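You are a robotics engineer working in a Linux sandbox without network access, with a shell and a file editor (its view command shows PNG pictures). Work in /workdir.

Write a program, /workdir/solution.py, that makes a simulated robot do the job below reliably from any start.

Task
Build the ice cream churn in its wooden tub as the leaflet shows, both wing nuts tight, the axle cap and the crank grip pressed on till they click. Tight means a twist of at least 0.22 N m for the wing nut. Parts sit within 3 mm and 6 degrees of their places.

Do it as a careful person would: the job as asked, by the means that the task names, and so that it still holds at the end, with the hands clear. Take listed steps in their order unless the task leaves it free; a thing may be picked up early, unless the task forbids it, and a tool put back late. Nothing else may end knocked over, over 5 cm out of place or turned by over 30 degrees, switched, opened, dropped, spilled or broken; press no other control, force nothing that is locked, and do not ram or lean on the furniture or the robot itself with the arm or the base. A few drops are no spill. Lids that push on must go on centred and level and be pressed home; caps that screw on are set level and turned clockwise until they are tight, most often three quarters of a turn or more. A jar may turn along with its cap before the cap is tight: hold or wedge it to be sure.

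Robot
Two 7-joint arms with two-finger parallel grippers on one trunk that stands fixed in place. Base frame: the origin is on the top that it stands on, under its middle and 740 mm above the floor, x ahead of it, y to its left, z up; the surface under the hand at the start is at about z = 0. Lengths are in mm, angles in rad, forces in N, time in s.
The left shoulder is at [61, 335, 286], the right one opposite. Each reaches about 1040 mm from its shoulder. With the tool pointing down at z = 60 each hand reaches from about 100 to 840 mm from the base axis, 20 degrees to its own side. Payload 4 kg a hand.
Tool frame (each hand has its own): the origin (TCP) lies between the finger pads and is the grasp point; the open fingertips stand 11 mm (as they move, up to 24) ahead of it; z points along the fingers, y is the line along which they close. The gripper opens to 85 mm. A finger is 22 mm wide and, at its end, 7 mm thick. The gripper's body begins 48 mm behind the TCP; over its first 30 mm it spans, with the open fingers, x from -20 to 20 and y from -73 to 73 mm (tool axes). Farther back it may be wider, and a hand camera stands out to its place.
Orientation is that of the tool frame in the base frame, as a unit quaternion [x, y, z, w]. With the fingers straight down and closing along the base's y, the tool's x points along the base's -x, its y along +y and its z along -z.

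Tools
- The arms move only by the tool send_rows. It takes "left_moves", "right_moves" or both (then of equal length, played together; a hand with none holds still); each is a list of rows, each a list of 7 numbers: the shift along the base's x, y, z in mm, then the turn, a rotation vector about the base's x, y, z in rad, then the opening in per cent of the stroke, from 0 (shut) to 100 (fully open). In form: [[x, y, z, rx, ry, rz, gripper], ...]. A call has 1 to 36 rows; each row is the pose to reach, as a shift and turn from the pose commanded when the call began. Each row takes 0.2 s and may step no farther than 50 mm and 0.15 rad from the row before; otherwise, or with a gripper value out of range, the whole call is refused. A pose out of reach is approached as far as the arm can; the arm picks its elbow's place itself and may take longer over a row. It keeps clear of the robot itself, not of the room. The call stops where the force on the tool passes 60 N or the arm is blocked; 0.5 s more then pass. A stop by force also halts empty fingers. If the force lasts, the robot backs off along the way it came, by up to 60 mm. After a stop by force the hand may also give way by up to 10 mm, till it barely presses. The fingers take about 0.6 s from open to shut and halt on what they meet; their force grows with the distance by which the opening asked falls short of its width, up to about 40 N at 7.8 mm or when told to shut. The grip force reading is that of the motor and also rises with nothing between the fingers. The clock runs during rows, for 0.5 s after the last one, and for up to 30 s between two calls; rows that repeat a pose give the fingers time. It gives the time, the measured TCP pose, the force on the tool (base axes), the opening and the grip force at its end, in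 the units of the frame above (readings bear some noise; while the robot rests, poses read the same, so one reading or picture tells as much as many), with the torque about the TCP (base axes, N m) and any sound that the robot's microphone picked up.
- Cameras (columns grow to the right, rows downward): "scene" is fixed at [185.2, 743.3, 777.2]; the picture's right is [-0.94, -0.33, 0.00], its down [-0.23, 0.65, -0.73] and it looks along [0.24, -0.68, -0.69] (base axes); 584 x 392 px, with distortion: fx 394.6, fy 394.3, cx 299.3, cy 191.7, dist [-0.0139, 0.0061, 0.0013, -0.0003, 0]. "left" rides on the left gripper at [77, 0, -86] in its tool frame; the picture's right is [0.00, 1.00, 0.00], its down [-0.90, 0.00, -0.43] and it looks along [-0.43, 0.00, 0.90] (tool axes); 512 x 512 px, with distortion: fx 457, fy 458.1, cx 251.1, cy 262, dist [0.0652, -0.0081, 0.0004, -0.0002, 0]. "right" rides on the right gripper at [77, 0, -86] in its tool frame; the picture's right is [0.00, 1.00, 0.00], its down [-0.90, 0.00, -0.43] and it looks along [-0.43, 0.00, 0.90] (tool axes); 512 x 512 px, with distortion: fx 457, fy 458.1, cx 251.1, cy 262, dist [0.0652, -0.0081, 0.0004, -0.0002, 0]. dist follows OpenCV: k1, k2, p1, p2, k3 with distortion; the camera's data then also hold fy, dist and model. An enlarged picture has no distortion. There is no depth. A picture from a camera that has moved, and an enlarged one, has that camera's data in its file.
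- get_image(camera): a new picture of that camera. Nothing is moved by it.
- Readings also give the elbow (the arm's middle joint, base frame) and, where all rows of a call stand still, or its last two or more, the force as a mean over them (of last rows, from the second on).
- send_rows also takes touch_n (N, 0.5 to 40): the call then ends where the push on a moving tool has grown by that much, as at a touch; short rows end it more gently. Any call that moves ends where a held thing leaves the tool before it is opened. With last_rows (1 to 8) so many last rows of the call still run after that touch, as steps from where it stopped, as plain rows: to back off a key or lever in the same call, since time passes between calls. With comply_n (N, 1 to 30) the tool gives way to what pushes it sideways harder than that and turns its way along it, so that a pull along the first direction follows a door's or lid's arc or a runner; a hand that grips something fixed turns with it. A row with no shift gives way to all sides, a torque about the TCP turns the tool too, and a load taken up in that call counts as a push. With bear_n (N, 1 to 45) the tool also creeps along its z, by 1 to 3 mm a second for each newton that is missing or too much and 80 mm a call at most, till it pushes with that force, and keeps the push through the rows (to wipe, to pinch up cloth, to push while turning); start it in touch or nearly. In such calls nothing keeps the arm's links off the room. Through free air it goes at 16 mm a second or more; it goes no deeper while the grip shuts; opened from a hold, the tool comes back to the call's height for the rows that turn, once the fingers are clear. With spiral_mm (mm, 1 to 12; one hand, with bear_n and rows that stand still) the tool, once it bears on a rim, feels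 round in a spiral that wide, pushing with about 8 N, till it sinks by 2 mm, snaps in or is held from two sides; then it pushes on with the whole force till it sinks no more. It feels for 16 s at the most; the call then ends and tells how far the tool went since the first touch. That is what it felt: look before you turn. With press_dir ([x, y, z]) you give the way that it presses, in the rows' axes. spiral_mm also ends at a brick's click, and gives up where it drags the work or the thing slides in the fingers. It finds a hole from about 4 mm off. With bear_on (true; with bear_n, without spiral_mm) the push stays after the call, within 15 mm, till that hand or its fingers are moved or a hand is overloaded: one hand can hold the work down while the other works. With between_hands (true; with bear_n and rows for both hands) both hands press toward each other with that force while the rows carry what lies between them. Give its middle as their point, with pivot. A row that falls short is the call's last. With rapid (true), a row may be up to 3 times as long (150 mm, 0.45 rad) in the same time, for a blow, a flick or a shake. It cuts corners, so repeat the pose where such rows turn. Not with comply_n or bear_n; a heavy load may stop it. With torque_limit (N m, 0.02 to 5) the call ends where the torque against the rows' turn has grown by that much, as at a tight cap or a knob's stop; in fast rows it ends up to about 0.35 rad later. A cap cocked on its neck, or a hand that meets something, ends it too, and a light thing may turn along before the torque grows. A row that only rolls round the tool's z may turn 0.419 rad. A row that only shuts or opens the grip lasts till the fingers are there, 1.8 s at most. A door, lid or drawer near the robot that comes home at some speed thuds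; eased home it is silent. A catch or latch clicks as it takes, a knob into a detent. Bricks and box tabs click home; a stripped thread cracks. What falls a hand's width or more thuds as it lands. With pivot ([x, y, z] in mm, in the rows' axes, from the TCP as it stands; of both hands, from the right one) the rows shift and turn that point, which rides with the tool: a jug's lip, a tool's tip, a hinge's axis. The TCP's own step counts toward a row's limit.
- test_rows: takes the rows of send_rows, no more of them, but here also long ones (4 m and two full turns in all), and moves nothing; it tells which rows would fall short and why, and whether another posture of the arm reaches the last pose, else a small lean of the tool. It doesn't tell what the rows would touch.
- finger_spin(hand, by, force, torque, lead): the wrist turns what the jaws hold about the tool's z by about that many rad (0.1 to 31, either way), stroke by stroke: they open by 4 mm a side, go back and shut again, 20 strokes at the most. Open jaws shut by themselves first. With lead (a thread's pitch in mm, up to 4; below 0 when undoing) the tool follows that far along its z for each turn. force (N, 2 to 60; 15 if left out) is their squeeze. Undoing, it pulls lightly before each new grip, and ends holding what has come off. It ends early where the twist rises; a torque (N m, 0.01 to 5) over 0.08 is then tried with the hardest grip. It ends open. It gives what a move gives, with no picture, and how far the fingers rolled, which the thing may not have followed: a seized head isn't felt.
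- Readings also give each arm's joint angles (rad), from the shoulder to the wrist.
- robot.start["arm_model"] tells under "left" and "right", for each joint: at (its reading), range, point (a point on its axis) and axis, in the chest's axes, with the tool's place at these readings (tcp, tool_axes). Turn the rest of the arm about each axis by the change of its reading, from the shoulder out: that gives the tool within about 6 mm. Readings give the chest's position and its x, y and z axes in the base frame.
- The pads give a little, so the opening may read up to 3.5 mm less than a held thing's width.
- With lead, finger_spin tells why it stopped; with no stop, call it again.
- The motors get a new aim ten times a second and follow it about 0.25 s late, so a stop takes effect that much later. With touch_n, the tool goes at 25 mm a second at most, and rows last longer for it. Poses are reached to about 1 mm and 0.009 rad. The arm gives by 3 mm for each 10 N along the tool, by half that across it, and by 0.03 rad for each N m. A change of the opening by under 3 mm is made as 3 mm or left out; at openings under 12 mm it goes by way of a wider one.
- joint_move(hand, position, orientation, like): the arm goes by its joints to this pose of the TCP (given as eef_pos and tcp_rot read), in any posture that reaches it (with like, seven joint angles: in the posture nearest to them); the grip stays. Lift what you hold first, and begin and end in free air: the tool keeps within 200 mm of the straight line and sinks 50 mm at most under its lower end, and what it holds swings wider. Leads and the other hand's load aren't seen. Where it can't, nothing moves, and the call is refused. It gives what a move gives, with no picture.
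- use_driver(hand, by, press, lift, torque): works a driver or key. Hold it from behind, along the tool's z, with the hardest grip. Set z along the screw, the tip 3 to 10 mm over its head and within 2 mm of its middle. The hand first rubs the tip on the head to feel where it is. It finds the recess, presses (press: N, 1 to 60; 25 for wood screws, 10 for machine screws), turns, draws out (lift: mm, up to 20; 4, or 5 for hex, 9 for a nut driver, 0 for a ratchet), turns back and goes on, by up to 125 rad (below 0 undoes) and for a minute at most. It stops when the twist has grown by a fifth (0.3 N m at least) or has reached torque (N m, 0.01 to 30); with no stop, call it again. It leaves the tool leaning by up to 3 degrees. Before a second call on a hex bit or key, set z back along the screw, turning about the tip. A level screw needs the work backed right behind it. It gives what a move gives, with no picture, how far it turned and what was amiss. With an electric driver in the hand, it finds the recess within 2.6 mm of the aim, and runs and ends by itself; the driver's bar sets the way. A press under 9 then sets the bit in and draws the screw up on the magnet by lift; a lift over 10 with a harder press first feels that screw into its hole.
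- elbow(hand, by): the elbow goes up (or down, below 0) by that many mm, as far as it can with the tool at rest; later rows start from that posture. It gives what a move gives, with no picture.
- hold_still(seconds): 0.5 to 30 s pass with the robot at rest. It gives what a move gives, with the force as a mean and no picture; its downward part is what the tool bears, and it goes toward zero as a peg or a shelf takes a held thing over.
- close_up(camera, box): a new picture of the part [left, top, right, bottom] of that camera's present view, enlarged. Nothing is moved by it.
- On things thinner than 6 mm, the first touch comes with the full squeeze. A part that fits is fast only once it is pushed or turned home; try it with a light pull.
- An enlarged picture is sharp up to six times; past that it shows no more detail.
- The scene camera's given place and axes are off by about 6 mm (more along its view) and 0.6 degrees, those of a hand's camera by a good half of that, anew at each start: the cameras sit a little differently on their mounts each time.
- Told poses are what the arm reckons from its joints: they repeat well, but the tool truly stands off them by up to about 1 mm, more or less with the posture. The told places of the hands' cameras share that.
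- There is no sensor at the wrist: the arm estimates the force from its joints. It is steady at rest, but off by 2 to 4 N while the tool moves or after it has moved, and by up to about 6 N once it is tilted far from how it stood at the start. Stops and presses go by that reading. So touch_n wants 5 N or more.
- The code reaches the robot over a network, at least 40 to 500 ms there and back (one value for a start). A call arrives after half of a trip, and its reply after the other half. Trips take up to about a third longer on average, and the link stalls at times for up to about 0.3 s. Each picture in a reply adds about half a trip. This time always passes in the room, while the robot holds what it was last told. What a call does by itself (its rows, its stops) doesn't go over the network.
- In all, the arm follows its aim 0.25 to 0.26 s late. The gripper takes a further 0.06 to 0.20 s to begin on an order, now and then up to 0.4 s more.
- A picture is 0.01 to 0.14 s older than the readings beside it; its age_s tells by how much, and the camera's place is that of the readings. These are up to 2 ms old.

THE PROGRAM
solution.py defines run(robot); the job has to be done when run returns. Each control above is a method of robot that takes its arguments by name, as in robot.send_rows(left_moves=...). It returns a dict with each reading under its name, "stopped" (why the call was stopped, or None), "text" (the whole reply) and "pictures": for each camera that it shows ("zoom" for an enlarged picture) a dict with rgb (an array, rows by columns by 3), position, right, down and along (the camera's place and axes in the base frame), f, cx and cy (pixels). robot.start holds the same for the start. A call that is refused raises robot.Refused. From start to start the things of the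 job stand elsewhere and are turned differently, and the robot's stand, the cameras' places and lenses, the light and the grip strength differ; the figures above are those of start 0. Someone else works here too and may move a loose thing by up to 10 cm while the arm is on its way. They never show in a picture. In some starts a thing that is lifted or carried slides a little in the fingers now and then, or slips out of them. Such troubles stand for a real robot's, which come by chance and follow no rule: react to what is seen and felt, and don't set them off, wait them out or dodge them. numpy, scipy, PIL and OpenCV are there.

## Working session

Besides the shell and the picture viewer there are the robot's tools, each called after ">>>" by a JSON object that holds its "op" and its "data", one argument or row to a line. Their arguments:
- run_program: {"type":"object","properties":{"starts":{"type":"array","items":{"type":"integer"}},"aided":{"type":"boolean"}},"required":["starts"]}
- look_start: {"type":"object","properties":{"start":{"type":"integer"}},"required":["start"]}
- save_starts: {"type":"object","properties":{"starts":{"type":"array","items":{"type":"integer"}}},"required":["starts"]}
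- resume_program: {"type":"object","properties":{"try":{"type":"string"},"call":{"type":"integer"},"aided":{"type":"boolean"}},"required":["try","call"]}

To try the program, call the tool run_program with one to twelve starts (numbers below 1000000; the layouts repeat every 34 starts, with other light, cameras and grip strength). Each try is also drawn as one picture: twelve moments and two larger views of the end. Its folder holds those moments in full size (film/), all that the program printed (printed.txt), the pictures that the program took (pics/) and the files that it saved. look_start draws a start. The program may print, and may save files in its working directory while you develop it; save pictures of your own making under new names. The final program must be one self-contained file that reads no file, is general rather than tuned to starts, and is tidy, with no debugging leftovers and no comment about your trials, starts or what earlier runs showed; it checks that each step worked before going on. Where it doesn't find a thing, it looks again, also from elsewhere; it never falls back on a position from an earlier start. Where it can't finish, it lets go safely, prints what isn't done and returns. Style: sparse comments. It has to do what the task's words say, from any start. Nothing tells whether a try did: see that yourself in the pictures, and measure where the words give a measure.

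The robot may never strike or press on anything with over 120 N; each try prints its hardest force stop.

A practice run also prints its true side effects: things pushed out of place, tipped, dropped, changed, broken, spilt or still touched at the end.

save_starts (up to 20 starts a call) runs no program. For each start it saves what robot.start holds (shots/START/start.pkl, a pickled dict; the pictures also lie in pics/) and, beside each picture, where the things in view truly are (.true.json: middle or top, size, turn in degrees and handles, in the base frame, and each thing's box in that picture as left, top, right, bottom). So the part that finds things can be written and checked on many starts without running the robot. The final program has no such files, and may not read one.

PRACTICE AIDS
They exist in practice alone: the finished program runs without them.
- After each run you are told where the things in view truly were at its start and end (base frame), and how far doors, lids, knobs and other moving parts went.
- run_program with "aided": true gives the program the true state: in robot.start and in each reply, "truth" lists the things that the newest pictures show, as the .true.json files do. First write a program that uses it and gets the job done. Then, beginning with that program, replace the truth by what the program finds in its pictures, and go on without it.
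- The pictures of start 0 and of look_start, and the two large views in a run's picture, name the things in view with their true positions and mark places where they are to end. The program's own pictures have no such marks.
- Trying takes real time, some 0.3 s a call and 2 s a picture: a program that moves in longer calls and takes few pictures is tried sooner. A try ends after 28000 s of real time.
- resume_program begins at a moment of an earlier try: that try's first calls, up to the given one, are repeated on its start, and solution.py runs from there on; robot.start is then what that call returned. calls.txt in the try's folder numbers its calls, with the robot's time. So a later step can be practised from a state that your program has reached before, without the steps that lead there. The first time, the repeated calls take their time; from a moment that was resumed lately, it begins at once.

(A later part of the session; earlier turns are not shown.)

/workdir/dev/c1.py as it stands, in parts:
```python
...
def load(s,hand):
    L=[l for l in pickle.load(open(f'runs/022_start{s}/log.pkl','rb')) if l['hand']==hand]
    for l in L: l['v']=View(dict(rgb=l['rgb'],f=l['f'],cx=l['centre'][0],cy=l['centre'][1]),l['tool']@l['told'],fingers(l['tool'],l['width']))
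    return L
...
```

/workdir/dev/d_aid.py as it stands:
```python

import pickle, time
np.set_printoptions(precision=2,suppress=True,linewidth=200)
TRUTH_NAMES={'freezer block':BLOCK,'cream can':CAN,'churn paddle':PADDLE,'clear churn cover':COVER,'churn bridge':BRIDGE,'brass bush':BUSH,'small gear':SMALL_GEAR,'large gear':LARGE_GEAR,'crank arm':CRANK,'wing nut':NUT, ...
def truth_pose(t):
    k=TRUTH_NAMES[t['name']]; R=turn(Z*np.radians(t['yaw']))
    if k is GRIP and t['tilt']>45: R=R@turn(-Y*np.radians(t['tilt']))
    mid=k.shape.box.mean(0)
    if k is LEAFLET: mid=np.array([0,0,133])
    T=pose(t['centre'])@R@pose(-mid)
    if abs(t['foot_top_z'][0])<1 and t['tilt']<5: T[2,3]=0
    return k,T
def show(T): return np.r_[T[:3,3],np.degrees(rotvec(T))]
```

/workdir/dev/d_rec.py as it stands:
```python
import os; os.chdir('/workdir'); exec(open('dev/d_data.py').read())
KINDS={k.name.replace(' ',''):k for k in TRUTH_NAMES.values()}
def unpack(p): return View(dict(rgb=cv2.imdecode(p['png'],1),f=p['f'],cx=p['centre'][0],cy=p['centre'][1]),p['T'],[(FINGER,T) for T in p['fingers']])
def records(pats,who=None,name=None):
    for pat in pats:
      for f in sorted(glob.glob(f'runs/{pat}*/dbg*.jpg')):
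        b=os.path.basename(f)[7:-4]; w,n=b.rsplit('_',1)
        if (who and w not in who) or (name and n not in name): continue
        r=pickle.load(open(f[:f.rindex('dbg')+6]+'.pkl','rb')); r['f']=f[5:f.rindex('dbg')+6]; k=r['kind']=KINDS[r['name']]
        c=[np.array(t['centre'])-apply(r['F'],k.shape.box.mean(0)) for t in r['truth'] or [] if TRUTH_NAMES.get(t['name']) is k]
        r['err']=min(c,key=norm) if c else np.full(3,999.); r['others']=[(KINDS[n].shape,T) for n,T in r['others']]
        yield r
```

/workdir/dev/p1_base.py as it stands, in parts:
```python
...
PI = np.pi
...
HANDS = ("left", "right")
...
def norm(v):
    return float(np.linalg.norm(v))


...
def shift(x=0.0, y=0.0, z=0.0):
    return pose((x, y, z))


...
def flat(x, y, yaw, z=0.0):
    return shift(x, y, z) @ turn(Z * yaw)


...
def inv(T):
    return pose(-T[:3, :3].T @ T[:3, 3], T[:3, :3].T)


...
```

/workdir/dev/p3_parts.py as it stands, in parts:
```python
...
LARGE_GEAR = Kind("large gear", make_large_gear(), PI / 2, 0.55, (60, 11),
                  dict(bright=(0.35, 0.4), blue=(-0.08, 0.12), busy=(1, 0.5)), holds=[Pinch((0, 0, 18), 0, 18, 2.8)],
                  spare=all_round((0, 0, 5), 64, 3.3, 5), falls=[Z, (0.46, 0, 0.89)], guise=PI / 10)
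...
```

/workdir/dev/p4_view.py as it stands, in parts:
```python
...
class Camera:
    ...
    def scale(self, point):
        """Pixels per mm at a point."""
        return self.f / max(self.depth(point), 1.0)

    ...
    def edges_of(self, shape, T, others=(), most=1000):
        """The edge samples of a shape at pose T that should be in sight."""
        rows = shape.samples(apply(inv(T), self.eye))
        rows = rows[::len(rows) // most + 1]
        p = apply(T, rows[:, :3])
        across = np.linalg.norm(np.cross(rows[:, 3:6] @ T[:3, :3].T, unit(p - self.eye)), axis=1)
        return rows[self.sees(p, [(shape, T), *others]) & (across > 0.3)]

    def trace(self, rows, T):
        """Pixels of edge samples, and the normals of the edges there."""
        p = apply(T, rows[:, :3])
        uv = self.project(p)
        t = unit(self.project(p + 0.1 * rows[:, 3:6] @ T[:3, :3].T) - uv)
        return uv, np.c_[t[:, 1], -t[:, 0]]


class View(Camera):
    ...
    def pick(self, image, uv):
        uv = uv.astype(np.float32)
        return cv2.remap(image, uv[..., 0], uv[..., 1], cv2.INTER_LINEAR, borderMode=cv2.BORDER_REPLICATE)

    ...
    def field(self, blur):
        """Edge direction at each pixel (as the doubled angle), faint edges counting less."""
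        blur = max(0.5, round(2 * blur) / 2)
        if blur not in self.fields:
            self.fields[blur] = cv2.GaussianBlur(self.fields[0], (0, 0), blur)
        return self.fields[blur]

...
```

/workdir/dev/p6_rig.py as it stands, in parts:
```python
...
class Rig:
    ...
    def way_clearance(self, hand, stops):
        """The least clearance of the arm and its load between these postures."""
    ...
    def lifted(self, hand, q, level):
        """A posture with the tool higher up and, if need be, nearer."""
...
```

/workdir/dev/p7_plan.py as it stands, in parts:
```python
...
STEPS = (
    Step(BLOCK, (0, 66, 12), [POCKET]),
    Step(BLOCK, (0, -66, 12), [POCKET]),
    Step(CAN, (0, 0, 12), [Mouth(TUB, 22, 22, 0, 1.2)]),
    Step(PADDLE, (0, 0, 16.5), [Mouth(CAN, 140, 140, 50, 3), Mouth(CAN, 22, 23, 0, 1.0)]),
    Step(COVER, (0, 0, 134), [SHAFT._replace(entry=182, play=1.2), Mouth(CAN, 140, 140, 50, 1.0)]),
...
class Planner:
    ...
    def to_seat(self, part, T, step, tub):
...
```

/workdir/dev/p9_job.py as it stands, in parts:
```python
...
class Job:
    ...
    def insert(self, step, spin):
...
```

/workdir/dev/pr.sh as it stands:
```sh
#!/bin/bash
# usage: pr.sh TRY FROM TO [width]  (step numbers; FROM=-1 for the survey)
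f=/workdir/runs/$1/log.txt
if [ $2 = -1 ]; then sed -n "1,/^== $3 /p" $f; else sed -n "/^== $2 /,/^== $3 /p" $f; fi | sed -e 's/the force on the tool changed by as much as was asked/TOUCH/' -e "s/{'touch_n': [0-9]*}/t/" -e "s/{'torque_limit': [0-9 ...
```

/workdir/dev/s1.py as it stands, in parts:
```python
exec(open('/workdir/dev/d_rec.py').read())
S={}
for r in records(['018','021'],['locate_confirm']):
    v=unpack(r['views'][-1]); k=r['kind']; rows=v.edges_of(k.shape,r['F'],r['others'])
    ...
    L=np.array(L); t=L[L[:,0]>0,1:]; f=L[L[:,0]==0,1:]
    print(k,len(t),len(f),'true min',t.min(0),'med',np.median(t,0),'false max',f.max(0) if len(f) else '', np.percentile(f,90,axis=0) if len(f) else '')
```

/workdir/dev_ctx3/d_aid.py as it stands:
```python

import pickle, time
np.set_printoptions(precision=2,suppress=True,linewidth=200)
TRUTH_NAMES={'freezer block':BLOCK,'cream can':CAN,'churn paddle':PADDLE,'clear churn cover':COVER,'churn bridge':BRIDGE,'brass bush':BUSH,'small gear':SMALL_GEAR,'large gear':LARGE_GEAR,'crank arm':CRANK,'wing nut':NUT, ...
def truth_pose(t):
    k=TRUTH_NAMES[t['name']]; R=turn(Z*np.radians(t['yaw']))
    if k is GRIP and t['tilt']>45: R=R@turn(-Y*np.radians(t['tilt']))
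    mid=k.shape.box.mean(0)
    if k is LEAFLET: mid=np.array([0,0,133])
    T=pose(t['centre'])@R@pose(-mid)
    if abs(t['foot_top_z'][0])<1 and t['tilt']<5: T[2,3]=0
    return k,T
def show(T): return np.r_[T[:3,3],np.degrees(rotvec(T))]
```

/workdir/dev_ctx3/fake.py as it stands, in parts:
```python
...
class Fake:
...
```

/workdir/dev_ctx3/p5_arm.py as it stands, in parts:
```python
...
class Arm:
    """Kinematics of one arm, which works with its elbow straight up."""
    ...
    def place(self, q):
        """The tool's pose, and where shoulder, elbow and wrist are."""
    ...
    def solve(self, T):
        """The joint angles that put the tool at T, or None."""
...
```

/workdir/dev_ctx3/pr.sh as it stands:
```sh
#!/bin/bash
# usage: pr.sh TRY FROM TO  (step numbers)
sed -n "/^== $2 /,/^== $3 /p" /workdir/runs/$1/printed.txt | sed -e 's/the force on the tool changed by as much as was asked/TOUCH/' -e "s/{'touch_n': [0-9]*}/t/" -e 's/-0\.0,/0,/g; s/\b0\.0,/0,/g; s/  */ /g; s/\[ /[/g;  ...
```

```bash
cd /workdir; ls runs | tail -30; tail -n 2 runs/021*/log.txt | cut -c1-200; cat dev/sc.py; cat dev/t4.py; cat dev/d_data.py; cat dev/fake.py; du -sh runs; df -h . | tail -1
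```

```text
009_start21
009_start25
009_start28
009_start5
009_start6
010_start12
010_start17
010_start25
010_start6
011_start0
012_start0
013_start0
014_start0
015_start0
016_start0
017_start0
018_start0
018_start12
018_start19
018_start6
019_start8
020_start12
021_start0
021_start12
021_start19
021_start6
022_start0
022_start12
022_start40
022_start53
==> runs/021_start0/log.txt <==
686 #439 lift_clear r [0.6, 1.2, -1.2, 0.0] {'touch_n': 20} tcp=[545.9 -89.8 569.4] F=[1.9, -0.8, -1.0] w=84.8  
cpu 110.310118891

==> runs/021_start12/log.txt <==
364 #214 lift_clear l [0.4, -0.1, 0.0, 0.0] {'touch_n': 20} tcp=[-133.6  450.7  662.2] F=[-0.2, 0.6, 0.0] w=85.3  
cpu 88.853774993

==> runs/021_start19/log.txt <==
1010 #568 lift_clear l [0.0, 0.0, -0.0, 0.0] {'touch_n': 20} part=[731.6  15.2  58.7] F=[-0.6, -0.7, -1.6] w=18.0  
!! too many

==> runs/021_start6/log.txt <==
1385 #729 lift_clear r [-0.4, 0.0, 30.1, 0.0] {'touch_n': 20} tcp=[ 428.  -293.5  357.7] F=[-0.3, -2.5, -2.1] w=7.9  
cpu 89.873063156
# score statistics per stage and kind from logs
import sys,re,collections,glob,numpy as np
S=collections.defaultdict(lambda:([],[]))
for f in sum((glob.glob(f'/workdir/runs/{a}*/log.txt') for a in sys.argv[1:]),[]):
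  for l in open(f):
    m=re.search(r'\] (\w+) (\w+) d=.*>([-\d.]+)/.*true-est=\[([^\]]*)\]',l) or re.search(r'(cand) ([a-z ]+) ([-\d.]+) .*true-est=\[([^\]]*)\]',l)
    if m: S[m[2].replace(' ',''),m[1]][int(np.linalg.norm(np.array(m[4].split(),float))>8)].append(float(m[3]))
last=None
for (k,w),(a,b) in sorted(S.items()):
    if k!=last: print('\n'+k,end=': '); last=k
    print(w.replace('locate_','L').replace('measure','m')[:7],f'{min(a):.2f}/{np.median(a):.2f}'.replace('0.','.') if a else '-',f'(F{max(b):.2f})'.replace('0.','.') if b else '',end='; ')
print()
# planner-only test over layouts
import sys,types,os; os.chdir('/workdir')
exec(open('dev/d_data.py').read())
from fake import Fake
M=types.SimpleNamespace(**globals())
for n in map(int,sys.argv[1:]):
    robot=Fake(n,M); job=Job(robot); rig=job.rig
    for t in robot.start['truth']:
        k,T=truth_pose(t)
        if k is GRIP: T=GRIP.shape.grounded(T)
        th=[x for x in rig.things if x.kind is k and x.T is None][0]; th.T=T
    for th,xy in zip([t for t in job.scout.parts if t.T is None],[(1500,0),(1500,300)]): th.T=flat(*xy,0); th.skip=True
    rig.wall=job.tub.T@shift(0,500,0); job.planner.ground=Delaunay([t.middle[:2] for t in job.scout.parts if not hasattr(t,"skip")])
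    out=[]; t0=time.time()
    off=job.stud_offset()
    if norm(off)>STUD_REACH:
        pull=pose(unit(off)*(norm(off)-STUD_REACH+12)); out.append(f'draw {norm(off):.0f} room {rig.clearance("left", raised(apply(pull @ job.tub.T, TUB.shape.skin[::7]), 0), [job.tub], -200):.0f}'); job.tub.T=pull@job.tub.T
    for step in STEPS:
        loose=[p for p in job.scout.parts if p.kind is step.kind and p.seat is None]
        part=min(loose,key=lambda p: job.planner.to_seat(p,p.T,step,job.tub.T) is None)
        for hop in range(4*(not hasattr(part,"skip"))):
            plan=job.planner.to_seat(part,part.T,step,job.tub.T)
            if plan: 
                rig.hand=plan.hand; break
            try: plan=job.planner.to_stop(part,step,job.tub.T)
            except Trouble as e: out.append(f'FAIL {part.name} {part.T[:2,3].round()}'); break
            rig.hand=plan.hand
            tl=lambda T: round(np.degrees(angle_between((T@plan.grasp)[:3,2],-Z)))
            out.append(f'{part.name.split()[-1]}:{plan.hand[0]} w{plan.width} {tl(plan.start)}/{tl(plan.goals[0])}'); part.T=plan.goals[0]
        part.seat=pose(step.at); part.T=job.tub.T@part.seat
    print(n,round(time.time()-t0),'s',' | '.join(out),flush=True)
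import sys,pickle,glob,json; sys.path[:0]=['dev','.']
from u import mont
from layout import truth
for f in sorted(glob.glob('dev/p[0-9]*.py'))+['dev/d_aid.py']: exec(compile(open(f).read(),f,'exec'))
def fingers(tool,width): return [(FINGER, tool @ turn(Z * a) @ shift(0, width / 2, finger_tip(width))) for a in (0, PI)]
def logview(l,mount=np.eye(4)):
    v=View(dict(rgb=l['rgb'],f=l['f'],cx=l['centre'][0],cy=l['centre'][1]),l['told']@mount,fingers(l['tool'],l['width'])); v.tool=l['tool']; return v
def dataset(shots=True):
    for s in (6,12,17,25):
        D=pickle.load(open(f'runs/010_start{s}/log.pkl','rb'))
        for i,l in enumerate(D['log']): yield f'{s}:{i}{l["tag"]}',logview(l),[truth_pose(t) for t in D['truth']]
    for s in range(34 if shots else 0):
        st=pickle.load(open(f'shots/{s}/start.pkl','rb'))
        for h in HANDS:
            p=st['pictures'][h]; tool=pose(st[h+'_eef_pos'],Rotation.from_quat(st[h+'_tcp_rot']).as_matrix())
            yield f'{s}:{h}',View(p,pose(p['position'],Rig.axes_of(p)),fingers(tool,85)),[truth_pose(t) for t in truth(s)]
def overlay(v,items,up=1,col=(0,255,0),im=None):
    im=cv2.resize(v.rgb,None,fx=up,fy=up,interpolation=cv2.INTER_CUBIC) if im is None else im
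    for sh,T in items:
        rows=v.edges_of(sh,T); uv,n=v.trace(rows,T)
        for p in uv: cv2.circle(im,tuple(np.round(((p+.5)*up-.5)*16).astype(int)),9,col,-1,cv2.LINE_AA,4)
    return im
import pickle, numpy as np, sys
sys.path.insert(0,'dev')
from layout import truth
class Fake:
    class Refused(Exception): pass
    def __init__(s,n,M):
        s.M=M; s.start=pickle.load(open(f'shots/{n}/start.pkl','rb')); s.start['truth']=truth(n); s.now=dict(s.start); s.arms={h:M.Arm(h,s.start) for h in M.HANDS}; s.moves=[]
    def put(s,hand,q):
        T=s.arms[hand].place(np.array(q))[0]
        s.now.update({hand+'_joint angles':list(q),hand+'_eef_pos':T[:3,3],hand+'_tcp_rot':s.M.Rotation.from_matrix(T[:3,:3]).as_quat()})
    def joint_move(s,hand,position,orientation,like):
        s.moves.append((hand,np.array(s.now[hand+'_joint angles']),np.array(like)))
        s.now['time']+=1+3*abs(np.array(like)-s.now[hand+'_joint angles']).max(); s.put(hand,like); return dict(s.now)
    def get_image(s,camera): return s.start
# Notes (dev)
Leaflet order: 1 tub; 2 two freezer blocks into pockets (tall pocket at tub +y, low one at -y); 3 can into ring; 4 paddle (blades along bridge);
5 cover; 6 bridge (axle pin on tub +x side, i.e. right when tall pocket is at back); 7 two wing nuts; 8 bush (small end down); 9 small gear (square);
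10 large gear (square hub up); 11 crank (points outward, tub +x); 12 wooden grip (round end up) on crank pin + axle cap.
shots/0..33 saved. dev/layout.py truth(s). No gcc/matplotlib/torch. 2 CPUs.
1.4G	runs
/dev/vda        252G  2.9G   79G   4% /
```

```bash
cd /workdir; bash dev/pr.sh 021_start6 12 14 170 | tail -75; bash dev/pr.sh 021_start19 10 14 200 | tail -30
```

```text
1223 #643 press r [0,0,-2.0,0.0] tcp=[386.6 -246.8 241.8] F=[-1.0,-2.1,6.1] w=0.0 
1225 #644 press r [0,0,-2.0,0.0] tcp=[387 -246.6 241.6] F=[-2.9,-2.1,10.6] w=0.0 
1226 #645 press r [0,0,-2.0,0.0] tcp=[386.9 -246.5 241.5] F=[-1.0,-2.5,14.4] w=0.0 
1227 #646 press r [0,0,-2.0,0.0] tcp=[386.7 -246.8 240.7] F=[-2.6,-1.2,15.8] w=0.0 snap
1229 #647 press r [0,0,18.0,0.0] tcp=[386.3 -246.8 252.3] F=[-1.2,-2.4,0.2] w=0.0 
1231 #648 lift_clear r [0.1,0.1,30.2,0.0] t tcp=[386.1 -246.9 282.3] F=[0.7,-1.0,-1.8] w=0.0 
== 13 crank grip
 plan crank grip right cost=1.1 w=27 tilt=5/5 from [512 -409 10 49 -86 -95.] to [279 26 10 76 -45 -49.] cpu=87
 [207] locate_approach crankgrip d=[-3.1 -1.8 0 0 0 0.1] sc=0.17>0.85/144 at [508.5 -410.5 10.5 48.6 -86 -95.2] true-est=[-0.5 0.3 -0.5] yaw=-31.0 tilt=84
1245 #653 approach r [30.6,-22.1,-71.1,0.0] tcp=[487 -398.4 69.9] F=[-0.7,-3.8,0.8] w=43.2 
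 [208] approach crankgrip d=[-0.1 0 -2.4 0 0 0.2] sc=0.36>0.70/156 at [508.4 -410.5 8.1 48.8 -85.9 -95] true-est=[-0.3 0.3 1.9] yaw=-31.0 tilt=84
1248 #655 approach r [-2.7,1.8,-41.9,-0.0] t tcp=[485.1 -396.1 28.4] F=[-0.8,0.1,1.3] w=43.2 
1250 #656 pick r [0,0,0,0.0] tcp=[485.1 -396.2 28.7] F=[-0.8,0.2,1.3] w=26.9 
1252 #657 lift_clear r [0.1,-0.1,30.0,0.0] t part=[508.7 -410.1 41.3] F=[-1.4,-2.3,-1.3] w=26.9 
 [209] measure_hold crankgrip d=[0.3 0.4 2 0.1 -0.5 0.4] sc=0.19>0.62/155 at [508.6 -410.7 39 48.3 -85.7 -95.6] true-est=[0.4 0.4 1.8] yaw=-22.0 tilt=84
1256 #659 swing_to r J part=[508.5 -411.1 269.6] F=[-1.7,-1.4,0.4] w=26.9 
1260 #660 swing_to r J part=[278.2 25.4 269.2] F=[-1.7,-2.1,2.1] w=26.9 
1263 #661 swing_to r J part=[279 25.1 39.8] F=[-1.4,-3.4,2.0] w=26.9 
 [210] measure_hold crankgrip d=[0.2 0.2 0 0 0.2 -0.3] sc=0.61>0.66/154 at [279.1 25.2 39.8 75.8 -44.5 -49] true-est=[-0.8 0.5 2.3] yaw=40.0 tilt=85
1265 #663 put_down r [-0.1,0.3,-23.7,-0.0] t part=[278.8 24.9 16.6] F=[-1.1,-1.7,1.5] w=26.9 
1267 #664 put_down r [0.2,0.2,-8.2,0.0] t part=[279.1 26.2 8.9] F=[-1.6,-2.3,2.0] w=26.9 
1268 #665 back_off r [0,0,0,0.0] tcp=[254.5 12.9 28.7] F=[-3.2,-0.7,1.9] w=34.8 
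1270 #666 back_off r [1.7,0.8,24.0,0.0] tcp=[255.9 13.2 53.2] F=[-0.1,-1.4,-1.1] w=34.8 
1272 #667 lift_clear r [-0.2,-0.3,30.3,0.0] t tcp=[256.5 13.7 82.8] F=[0.7,-1.2,-0.8] w=34.8 
 plan crank grip left cost=8.2 w=27 tilt=38/46 from [279 26 10 76 -45 -49.] to [262 16 0 0 0 -75.] cpu=88
1274 #668 approach l [0,0,0,0.0] tcp=[303.7 328.6 1048.1] F=[0.9,-1.3,-1.5] w=43.2 
 [211] locate_approach crankgrip d=[-1 1.6 0 0 0 -0.2] sc=0.23>0.74/140 at [278.1 27.3 10.5 75.4 -44.8 -49.5] true-est=[-0.6 1.3 -0.5] yaw=94.0 tilt=85
1292 #675 approach l [49.4,29.6,-40.6,-0.0] tcp=[222.7 -2.7 60.4] F=[-0.3,-1.2,1.3] w=43.2 
 [212] approach crankgrip d=[0.1 0.3 -1 0 0 0.2] sc=0.65>0.78/132 at [278.2 27.6 9.5 75.5 -44.6 -49.3] true-est=[-0.8 1 0.5] yaw=94.0 tilt=85
1296 #677 approach l [23.0,12.6,-33.2,-0.0] t tcp=[245.7 9.7 27] F=[-1.1,-1.3,1.9] w=43.2 
1298 #678 pick l [0,0,0,0.0] tcp=[245.5 9.4 27.2] F=[-1.2,-1.3,1.8] w=26.4 
1300 #679 lift_clear l [-0.1,-0.1,30.0,0.0] t part=[277.6 27.9 40.3] F=[-1.2,-0.8,1.7] w=26.4 
 [213] measure_hold crankgrip d=[-0.1 -0.1 0.5 0 -0.1 -0.4] sc=0.72>0.83/111 at [277.7 28.3 39.8 75.4 -44.5 -49] true-est=[-0.3 0.4 0.2] yaw=95.0 tilt=84
1302 #681 swing_to l J part=[278.2 27.9 89.6] F=[-0.2,-0.5,1.4] w=26.4 
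1306 #682 swing_to l J part=[238.7 118.6 45.4] F=[0.3,-1.4,2.8] w=26.4 
1310 #683 swing_to l J part=[261.7 16 67.6] F=[-1.3,0.7,0.9] w=26.4 
1311 #684 swing_to l J part=[261.9 15.7 29.7] F=[-0.6,-0.1,1.3] w=26.4 
 [214] measure_hold crankgrip d=[-0.2 0 0.5 0 -0.4 -0.1] sc=0.81>0.86/111 at [261.3 15.7 29.4 -0.1 0.2 -75.1] true-est=[0.7 0.3 1.6] yaw=27.0 tilt=1
1314 #686 put_down l [0.2,0.2,-23.5,0.0] t part=[261.5 16.3 5.7] F=[-0.6,0.7,1.4] w=26.4 
1316 #687 put_down l [0,-0.2,-7.9,-0.0] t part=[262.1 16.2 -0.8] F=[0.4,1.8,4.1] w=26.4 
1317 #688 back_off l [0,0,0,0.0] tcp=[275 19.7 37.1] F=[0.2,1.2,1.4] w=34.8 
1318 #689 back_off l [16.7,4.8,16.6,0.0] tcp=[292 24.3 54] F=[-0.7,0.2,0.7] w=34.8 
1321 #690 lift_clear l [0.3,0.1,30.0,0.0] t tcp=[291.6 24.1 84.5] F=[-0.7,-1.0,1.1] w=34.8 
 plan crank grip right cost=2.3 w=27 tilt=0/0 from [262 16 0 0 0 -75.] to [429 -291 200 0 0 -180.] cpu=89
 [215] locate_approach crankgrip d=[1.3 0 0 0 0 0] sc=0.21>0.55/44 at [262.9 16 0 0 0 -75] true-est=[0.1 0 0] yaw=27.0 tilt=0
1337 #697 approach r [45.3,11.6,-68.2,-0.0] tcp=[262.8 15.5 85.2] F=[1.4,-1.2,0.4] w=42.7 
 [216] approach crankgrip d=[0.9 -0.1 -1.1 0 0 0.6] sc=0.22>0.65/115 at [263.8 15.9 -1.1 0 0 -74.4] true-est=[-0.8 0.1 1.1] yaw=27.0 tilt=0
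1340 #699 approach r [0.8,0.2,-41.5,0.0] t tcp=[263.8 15.7 43.7] F=[-0.9,-1.9,1.4] w=42.7 
1341 #700 pick r [0,0,0,0.0] tcp=[264 16 45.] F=[0.1,-2.2,0.7] w=25.9 
1343 #701 lift_clear r [-0.1,-0.1,30.3,0.0] t part=[264.4 16 31.6] F=[0.3,-2.0,0.0] w=25.9 
 [217] measure_hold crankgrip d=[0.1 0.5 1.5 -0.1 -1 0] sc=0.29>0.70/131 at [264.2 15.4 30.1 -0.8 0.5 -74.4] true-est=[-1.5 0.5 -0.1] yaw=27.0 tilt=0
1348 #703 swing_to r J part=[429.4 -234.6 243.3] F=[-0.2,-0.2,-0.1] w=25.9 
 [218] measure_hold crankgrip d=[0 0.1 0.2 0.1 -0.3 0] sc=0.75>0.74/131 at [429.3 -234.5 243.2 0.1 0.1 -179.8] true-est=[1.7 1.5 0.8] yaw=-79.0 tilt=1
 [219] aim bridge d=[-2.4 -1.9 0 0 0 0.3] sc=0.21>0.79/122 at [349.6 -214.7 160 0 0 -44.6] true-est=[1.4 0.7 -0.5] yaw=-45.0 tilt=0
 [220] pinpoint crank d=[1 -3.4 0 0 0 0] sc=0.09>0.48/16 at [384.6 -251.4 192 0 0 -44.2] true-est=[1 2.2 -1] yaw=-45.0 tilt=2
1352 #707 aim r [-0.5,-60.0,1.0,0.0] part=[429.2 -294.7 244.3] F=[-1.6,0.5,0.4] w=25.9 
 [221] measure_hold crankgrip d=[0 0 0 0 -0.1 0] sc=0.75>0.75/131 at [429.2 -294.7 244.2 0.1 0.2 -179.7] true-est=[0.8 0.7 -0.2] yaw=-79.0 tilt=1
1354 #709 enter r [-0.2,0.1,-18.0,0.0] t part=[429.4 -294.8 225.3] F=[-1.2,-1.3,0.9] w=25.9 
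1356 #710 enter r [-0.2,0.1,-8.1,0.0] t part=[429.3 -294.8 217.3] F=[-0.9,-2.3,3.2] w=25.9 
1358 #711 settle r [0.2,-0.2,-19.0,0.0] t part=[429.5 -294.7 199.4] F=[0.1,-1.7,3.6] w=25.9 
1359 #712 back_off r [0,0,0,0.0] tcp=[430 -294 243.7] F=[1.3,-2.5,1.7] w=33.6 
1361 #713 back_off r [0.1,0.5,23.8,0.0] tcp=[429.2 -294.2 268.5] F=[-0.5,-2.3,-0.5] w=33.6 
 [222] measure crankgrip d=[-0.6 0.4 0 1.4 1 0.3] sc=0.43>0.70/117 at [428.9 -294.2 199.5 -1.4 2.5 -179.5] true-est=[1.8 0.8 0.5] yaw=-77.0 tilt=2
1364 #716 press r [0,0,0,0.0] tcp=[428.8 -294 276.4] F=[1.3,-1.4,-0.3] w=0.0 
1367 #717 press r [0.1,0.1,-15.0,0.0] t tcp=[429.3 -293.6 263.9] F=[-2.6,-1.2,2.1] w=0.0 TOUCH 
1368 #718 press r [0,0,-2.0,0.0] tcp=[429.3 -293.4 263.4] F=[-2.0,-1.1,6.1] w=0.0 
1370 #719 press r [0,0,-2.0,0.0] tcp=[429.8 -293.3 263] F=[-1.5,-3.1,9.4] w=0.0 
1371 #720 press r [0,0,-2.0,0.0] tcp=[429.4 -293.7 260.2] F=[-1.1,-2.6,5.5] w=0.0 pop
1372 #721 press r [0,0,-2.0,0.0] tcp=[429.1 -294.6 259.7] F=[-2.0,-2.9,7.7] w=0.0 
1373 #722 press r [0,0,-2.0,0.0] tcp=[429.9 -294.7 259.5] F=[-0.9,-4.1,12.1] w=0.0 
1374 #723 press r [0,0,-2.0,0.0] tcp=[429.8 -295.5 258.8] F=[-1.7,-5.3,14.7] w=0.0 
1376 #724 press r [0,0,-2.0,0.0] tcp=[430.3 -295.9 258.2] F=[-0.8,-8.0,16.9] w=0.0 snap
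1377 #725 press r [0,0,24.0,0.0] tcp=[428.7 -293.5 273.6] F=[-1.4,-0.1,-0.1] w=0.0 
1380 #726 lift_clear r [-0.1,0,29.9,0.0] t tcp=[428.5 -293.7 303.4] F=[-0.4,-1.2,1.1] w=0.0 
== 14 done
 plan large gear left cost=7.7 w=18 tilt=9/9 from [731 15 0 0 0 178.] to [599 -5 178 0 0 -180.] cpu=44
972 #547 approach l [0,0,0,0.0] tcp=[303.1 328.7 1048.8] F=[0,1.9,1.7] w=33.5 
 [168] locate_approach largegear d=[-0.5 -0.1 0 0 0 0] sc=0.65>0.84/482 at [730.9 15.3 0 0 0 178.2] true-est=[1.1 -0.3 0] yaw=-2.0 tilt=0
987 #553 approach l [-2.2,-54.9,-60.8,0.0] tcp=[731.7 25.5 80.8] F=[-1.2,-0.5,0.9] w=33.5 
 [169] approach largegear d=[0.4 -0.1 -0.2 0 0 0] sc=0.14>0.30/493 at [731.4 15.3 -0.2 0 0 178.3] true-est=[0.6 -0.3 0.2] yaw=-2.0 tilt=0
990 #555 approach l [0,-6.5,-41.3,0.0] t tcp=[731.9 18.3 39.3] F=[-0.8,-0.4,-0.1] w=33.5 
991 #556 pick l [0,0,0,0.0] tcp=[731.9 18.4 39.5] F=[-1.1,-0.1,-0.3] w=18.0 
993 #557 lift_clear l [0.3,0.1,30.0,0.0] t part=[731.5 15.8 29.6] F=[0,-0.7,-1.3] w=18.0 
 [170] measure_hold largegear d=[0.2 0.1 1.3 0 0.5 0] sc=0.16>0.55/367 at [731.4 15.2 28.3 0.3 0.6 178.1] true-est=[-0.5 -0.3 0.7] yaw=-2.0 tilt=0
!! TROUBLE Trouble there is no clear way ['aim','travel','go','route']
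995 #559 lift_clear l [0,0.3,29.7,0.0] t part=[731.6 15.1 58.9] F=[-0.5,-0.7,-1.6] w=18.0 
!! TROUBLE Trouble there is no clear way ['look_down','travel','go','route']
996 #560 lift_clear l [0.1,0.1,0.1,0.0] t part=[731.6 15.2 58.7] F=[-0.7,-0.7,-1.7] w=18.0 
!! TROUBLE Trouble there is no clear way ['put_down','travel','go','route']
998 #561 lift_clear l [0,0.1,0,0.0] t part=[731.6 15.2 58.7] F=[-0.6,-0.7,-1.7] w=18.0 
!! TROUBLE Trouble there is no clear way ['put_down','travel','go','route']
1000 #562 lift_clear l [0,0,0,0.0] t part=[731.6 15.2 58.7] F=[-0.5,-0.7,-1.6] w=18.0 
!! TROUBLE Trouble there is no clear way ['put_down','travel','go','route']
1002 #563 lift_clear l [0,0,0,0.0] t part=[731.6 15.2 58.7] F=[-0.6,-0.7,-1.6] w=18.0 
!! TROUBLE Trouble there is no clear way ['put_down','travel','go','route']
1004 #564 lift_clear l [0,0,0,0.0] t part=[731.6 15.2 58.7] F=[-0.5,-0.6,-1.6] w=18.0 
!! TROUBLE Trouble there is no clear way ['put_down','travel','go','route']
1005 #565 lift_clear l [0,0,0,0.0] t part=[731.6 15.2 58.7] F=[-0.4,-0.8,-1.7] w=18.0 
!! TROUBLE Trouble there is no clear way ['put_down','travel','go','route']
1007 #566 lift_clear l [0,0,0,0.0] t part=[731.6 15.2 58.7] F=[-0.6,-0.7,-1.8] w=18.0 
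!! TROUBLE Trouble there is no clear way ['put_down','travel','go','route']
1009 #567 lift_clear l [0,0,0,0.0] t part=[731.6 15.2 58.7] F=[-0.5,-0.6,-1.8] w=18.0 
!! TROUBLE Trouble there is no clear way ['put_down','travel','go','route']
1010 #568 lift_clear l [0,0,0,0.0] t part=[731.6 15.2 58.7] F=[-0.6,-0.7,-1.6] w=18.0 
!! too many
```

```bash
cd /workdir; cat > dev/d_state.py <<'E'
import os,types; os.chdir('/workdir'); exec(open('dev/d_data.py').read())
from fake import Fake
def load_state(t,tag):
    S=pickle.load(open(f'runs/{t}/state_{tag}.pkl','rb')); n=int(t.split('start')[1])%34
    robot=Fake(n,types.SimpleNamespace(**globals())); robot.start=S['start']; robot.now=dict(S['start']); robot.arms={h:Arm(h,S['start']) for h in HANDS}
    job=Job(robot); vars(job.rig).update(S['rig']); job.planner.ground=Delaunay(S['ground'])
    for th,d in zip(job.rig.things,S['things']): vars(th).update(d)
    return job
E
cat > /tmp/a.py <<'E'
exec(open('/workdir/dev/d_state.py').read())
job=load_state('021_start19',10); rig=job.rig; step=STEPS[10]
part=[p for p in job.scout.parts if p.kind is LARGE_GEAR][0]; part.T=flat(731,15,np.radians(178)); rig.hand='left'
print(show(job.tub.T)); plan=job.planner.to_seat(part,part.T,step,job.tub.T); print(plan.hand,plan.cost)
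arm=rig.arms['left']; rig.held=part; rig.hold=inv(plan.grasp); rig.opening['left']=0; rig.now['left_grip_width']=18
for z in (0,30,60,90,120,200):
    q=arm.solve(shift(z=z)@plan.start@plan.grasp); print(z,q, None if q is None else rig.way_clearance('left',[q]))
q=arm.solve(shift(z=60)@plan.start@plan.grasp)
for lv in (150,200,260,350): p=rig.lifted('left',q,lv); print(p,arm.place(p)[0][:3,3],rig.way_clearance('left',[q,p]))
E
python3 /tmp/a.py
```

```text
[551.18  -4.67  -0.    -0.     0.     0.03]
left 6.3211956085647225
0 [ 0.37  1.35  0.    0.32 -0.14  1.42  1.25] -2.9519482311685623
30 [ 0.37  1.33  0.    0.26 -0.14  1.49  1.24] 8.495104844893007
60 [ 0.37  1.34  0.    0.15 -0.14  1.6   1.22] 7.760270800190032
90 None None
120 None None
200 None None
[ 0.37  1.12  0.    0.49 -0.14  1.48  1.24] [703.97  30.84 150.05] 1.3666686566208046
[ 0.37  1.14  0.    0.29 -0.14  1.66  1.22] [703.97  30.85 200.05] 1.2857654533234637
[ 0.37  1.    0.    0.41 -0.14  1.69  1.22] [676.76  43.49 260.05] -0.21938181072081653
[ 0.36  0.89  0.    0.33 -0.15  1.86  1.19] [640.48  60.35 350.05] 1.2517395895108487
```

```bash
cd /workdir; cat dev/s1.py | head -30; cat > /tmp/a.py <<'E'
exec(open('/workdir/dev/d_rec.py').read())
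S=collections.defaultdict(lambda:([],[]))
for r in records(['018','019','020','021','022'],('locate_confirm','locate_approach')):
    v=unpack(r['views'][-1]); sh=r['kind'].shape; T=r['F']
    rows=v.edges_of(sh,T,r['others'])
    if len(rows)<12: continue
    uv,n=v.trace(rows,T); dbl=np.c_[n[:,0]**2-n[:,1]**2,2*n[:,0]*n[:,1]]
    a=(v.pick(v.field(0.15*v.scale(T[:3,3])),uv[None])[0]*dbl).sum(1)
    w=1/((np.maximum(dbl@dbl.T,0)**2).mean(1)+0.05)
    dirs=np.c_[np.cos(np.arange(8)*PI/4),np.sin(np.arange(8)*PI/4)]
    W=np.maximum(dbl@dirs.T,0)+0.02
    worst=((W*a[:,None]).sum(0)/W.sum(0)).min()
    ok=norm(r['err'])<6
    S[r['name']][not ok].append((a.mean(),(w*a).sum()/w.sum(),worst,(a.mean()+worst)/2))
for k,(a,b) in S.items():
    a=np.array(a); b=np.array(b).reshape(-1,4)
    print(k,len(a),len(b),'true min',a.min(0),'p10',np.percentile(a,10,axis=0),'med',np.median(a,0),'false max',b.max(0) if len(b) else '')
E
python3 /tmp/a.py
```

```text
exec(open('/workdir/dev/d_rec.py').read())
S={}
for r in records(['018','021'],['locate_confirm']):
    v=unpack(r['views'][-1]); k=r['kind']; rows=v.edges_of(k.shape,r['F'],r['others'])
    if len(rows)<12: continue
    uv,n=v.trace(rows,r['F']); dbl=np.c_[n[:,0]**2-n[:,1]**2,2*n[:,0]*n[:,1]]
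    a=(v.pick(v.field(0.15*v.scale(r['F'][:3,3])),uv[None])[0]*dbl).sum(1)
    dens=(np.maximum(dbl@dbl.T,0)**2).mean(1); w=1/(dens+0.05)
    side=(uv-uv.mean(0))@np.array([way(t)[:2] for t in np.arange(8)*PI/4]).T>0
    half=min(a[s].mean() for s in side.T if s.any())
    hd=min((a*w)[s].sum()/w[s].sum() for s in side.T if s.any())
    S.setdefault(r['name'],[]).append((norm(r['err'])<8,a.mean(),(a*w).sum()/w.sum(),half,hd))
for k,L in S.items():
    L=np.array(L); t=L[L[:,0]>0,1:]; f=L[L[:,0]==0,1:]
    print(k,len(t),len(f),'true min',t.min(0),'med',np.median(t,0),'false max',f.max(0) if len(f) else '', np.percentile(f,90,axis=0) if len(f) else '')
freezerblock 40 3 true min [0.62 0.61 0.45 0.55] p10 [0.65 0.64 0.51 0.57] med [0.77 0.76 0.66 0.72] false max [0.41 0.46 0.37 0.39]
creamcan 15 3 true min [0.63 0.64 0.52 0.57] p10 [0.65 0.66 0.56 0.61] med [0.8  0.82 0.72 0.75] false max [0.52 0.51 0.29 0.4 ]
cover 17 0 true min [0.52 0.52 0.41 0.46] p10 [0.57 0.58 0.45 0.51] med [0.76 0.75 0.71 0.72] false max 
bush 10 0 true min [0.86 0.86 0.8  0.83] p10 [0.87 0.87 0.82 0.85] med [0.95 0.95 0.94 0.95] false max 
axlecap 9 19 true min [0.86 0.86 0.76 0.81] p10 [0.87 0.87 0.78 0.83] med [0.89 0.93 0.85 0.86] false max [0.32 0.33 0.25 0.28]
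paddle 15 64 true min [0.37 0.35 0.24 0.31] p10 [0.49 0.48 0.32 0.4 ] med [0.59 0.58 0.46 0.53] false max [0.53 0.4  0.24 0.36]
wingnut 26 189 true min [0.14 0.12 0.01 0.08] p10 [0.5  0.5  0.36 0.44] med [0.59 0.6  0.42 0.51] false max [0.49 0.38 0.26 0.29]
smallgear 13 0 true min [0.69 0.69 0.63 0.66] p10 [0.7  0.7  0.66 0.68] med [0.72 0.72 0.68 0.7 ] false max 
bridge 40 16 true min [0.86 0.82 0.73 0.8 ] p10 [0.87 0.83 0.76 0.81] med [0.89 0.87 0.85 0.86] false max [0.52 0.44 0.29 0.4 ]
crankgrip 11 12 true min [0.52 0.52 0.39 0.46] p10 [0.72 0.68 0.59 0.66] med [0.83 0.81 0.71 0.77] false max [0.69 0.62 0.38 0.53]
largegear 17 1 true min [0.1  0.11 0.05 0.08] p10 [0.55 0.55 0.52 0.54] med [0.73 0.73 0.7  0.71] false max [0.14 0.14 0.02 0.08]
crank 9 4 true min [0.86 0.83 0.73 0.8 ] p10 [0.86 0.83 0.76 0.81] med [0.89 0.9  0.88 0.89] false max [0.38 0.44 0.3  0.34]
```

```bash
cd /workdir; cat > /tmp/a.py <<'E'
exec(open('/workdir/dev/d_rec.py').read())
S=collections.defaultdict(lambda:([],[]))
for r in records(['018','019','020','021','022'],('locate_confirm',)):
    v=unpack(r['views'][-1]); sh=r['kind'].shape; T=r['F']
    rows=v.edges_of(sh,T,r['others'])
    if len(rows)<12: continue
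    uv,n=v.trace(rows,T); dbl=np.c_[n[:,0]**2-n[:,1]**2,2*n[:,0]*n[:,1]]
    a=(v.pick(v.field(0.15*v.scale(T[:3,3])),uv[None])[0]*dbl).sum(1)
    w=1/((np.maximum(dbl@dbl.T,0)**2).mean(1)+0.05)
    dirs=np.c_[np.cos(np.arange(8)*PI/4),np.sin(np.arange(8)*PI/4)]
    W=np.c_[(uv-uv.mean(0))@dirs.T>0]*w[:,None]
    hd=((W*a[:,None]).sum(0)/W.sum(0)).min()
    W2=np.c_[W,np.maximum(dbl@dirs.T,0)+0.02]
    both=((W2*a[:,None]).sum(0)/W2.sum(0)).min()
    ok=norm(r['err'])<6
    S[r['name']][not ok].append(np.array((a.mean(),hd,both,(a.mean()+both)/2))/r['kind'].clarity)
    if ok and both/r['kind'].clarity<0.5 or not ok and both/r['kind'].clarity>0.45: print(ok,r['f'],r['name'],r['err'],S[r['name']][not ok][-1])
for k,(a,b) in S.items():
    a=np.array(a); b=np.array(b).reshape(-1,4)
    print(k,len(a),len(b),'true min',a.min(0),'med',np.median(a,0),'false max',b.max(0) if len(b) else '')
E
python3 /tmp/a.py
```

```text
False 018_start19/dbg026 crankgrip [-364.78  -32.47   -0.47] [0.98 0.65 0.53 0.75]
False 018_start6/dbg005 creamcan [-14.8  -21.45   0.  ] [0.9  0.67 0.49 0.69]
False 021_start0/dbg134 wingnut [-108.92  211.35    1.04] [0.62 0.53 0.52 0.57]
True 021_start0/dbg196 wingnut [-1.56  4.9   1.04] [0.28 0.12 0.02 0.15]
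False 021_start19/dbg029 crankgrip [-363.91  -32.13   -0.47] [0.94 0.65 0.54 0.74]
True 021_start19/dbg033 paddle [ 1.48 -1.6   0.5 ] [0.96 0.34 0.34 0.65]
True 021_start19/dbg072 cover [0.83 0.26 0.5 ] [0.95 0.49 0.49 0.72]
False 021_start6/dbg005 creamcan [-12.37 -20.82   0.  ] [0.87 0.59 0.49 0.68]
False 021_start6/dbg054 paddle [150.49  41.8   55.59] [0.82 0.45 0.45 0.64]
True 021_start6/dbg182 largegear [ 2.99 -1.32 -2.91] [ 0.19 -0.15 -0.15  0.02]
freezerblock 25 3 true min [0.86 0.65 0.61 0.73] med [1.04 0.77 0.74 0.9 ] false max [0.54 0.11 0.11 0.33]
creamcan 8 3 true min [1.08 0.69 0.69 0.89] med [1.4  1.34 1.27 1.34] false max [0.9  0.67 0.49 0.69]
cover 10 0 true min [0.95 0.49 0.49 0.72] med [1.35 1.22 1.22 1.29] false max 
bush 8 0 true min [1.2  1.17 1.15 1.17] med [1.28 1.27 1.27 1.28] false max 
axlecap 8 19 true min [1.23 1.12 1.09 1.16] med [1.32 1.27 1.23 1.27] false max [0.46 0.22 0.22 0.33]
paddle 9 62 true min [0.96 0.34 0.34 0.65] med [1.09 0.88 0.88 0.99] false max [1.05 0.45 0.45 0.65]
wingnut 19 189 true min [0.28 0.12 0.02 0.15] med [1.2  1.08 0.87 1.05] false max [0.98 0.65 0.52 0.58]
smallgear 11 0 true min [1.26 1.19 1.15 1.2 ] med [1.31 1.24 1.23 1.27] false max 
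bridge 10 16 true min [1.08 0.97 0.97 1.02] med [1.12 1.04 1.04 1.08] false max [0.63 0.41 0.36 0.47]
crankgrip 8 12 true min [1.11 0.92 0.92 1.02] med [1.21 1.07 1.05 1.13] false max [0.98 0.65 0.54 0.75]
largegear 13 1 true min [ 0.19 -0.15 -0.15  0.02] med [1.3  1.23 1.21 1.26] false max [0.25 0.12 0.03 0.14]
crank 8 4 true min [1.05 0.83 0.83 0.94] med [1.1  1.07 1.05 1.07] false max [0.47 0.49 0.37 0.42]
```

```bash
cd /workdir; cat dev/m.py; cat dev/u.py | head -30; python3 - <<'E'
import sys,glob; sys.path.insert(0,'dev')
import cv2,numpy as np
fs=[glob.glob(f'runs/{a}*.jpg')[0] for a in ('018_start19/dbg026','018_start6/dbg005','021_start19/dbg033','021_start19/dbg072','021_start6/dbg054','021_start6/dbg182')]
ims=[cv2.resize(cv2.imread(f),(400,400)) for f in fs]
cv2.imwrite('/tmp/m.png',np.vstack([np.hstack(ims[:3]),np.hstack(ims[3:])]))
E
```

```text
import sys,glob,cv2; sys.path.insert(0,'dev')
from u import mont
t=sys.argv[1]; n=int(sys.argv[2]); size=int(sys.argv[3]); ims=[]
for a in sys.argv[4:]:
    f=(glob.glob(f'runs/{t}/dbg{int(a[1:]):03d}_*.jpg') if a[0]=='d' else glob.glob(f'runs/{t}/pics/{int(a):03d}_*.png'))[0]
    im=cv2.resize(cv2.imread(f),(size,size),interpolation=cv2.INTER_AREA); cv2.putText(im,a,(3,14),0,0.5,(255,255,0),1); ims.append(im[...,::-1])
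mont(ims,n,'/tmp/m.png')
import pickle,numpy as np,cv2
from scipy.spatial.transform import Rotation as Rot
np.set_printoptions(precision=3,suppress=True,linewidth=200)
def mont(ims,n,path,size=None):
    ims=[cv2.resize(i,(size,size),interpolation=cv2.INTER_AREA) if size else i for i in ims]
    while len(ims)%n: ims.append(ims[0]*0)
    cv2.imwrite(path,np.vstack([np.hstack(ims[i:i+n]) for i in range(0,len(ims),n)])[...,::-1])
```

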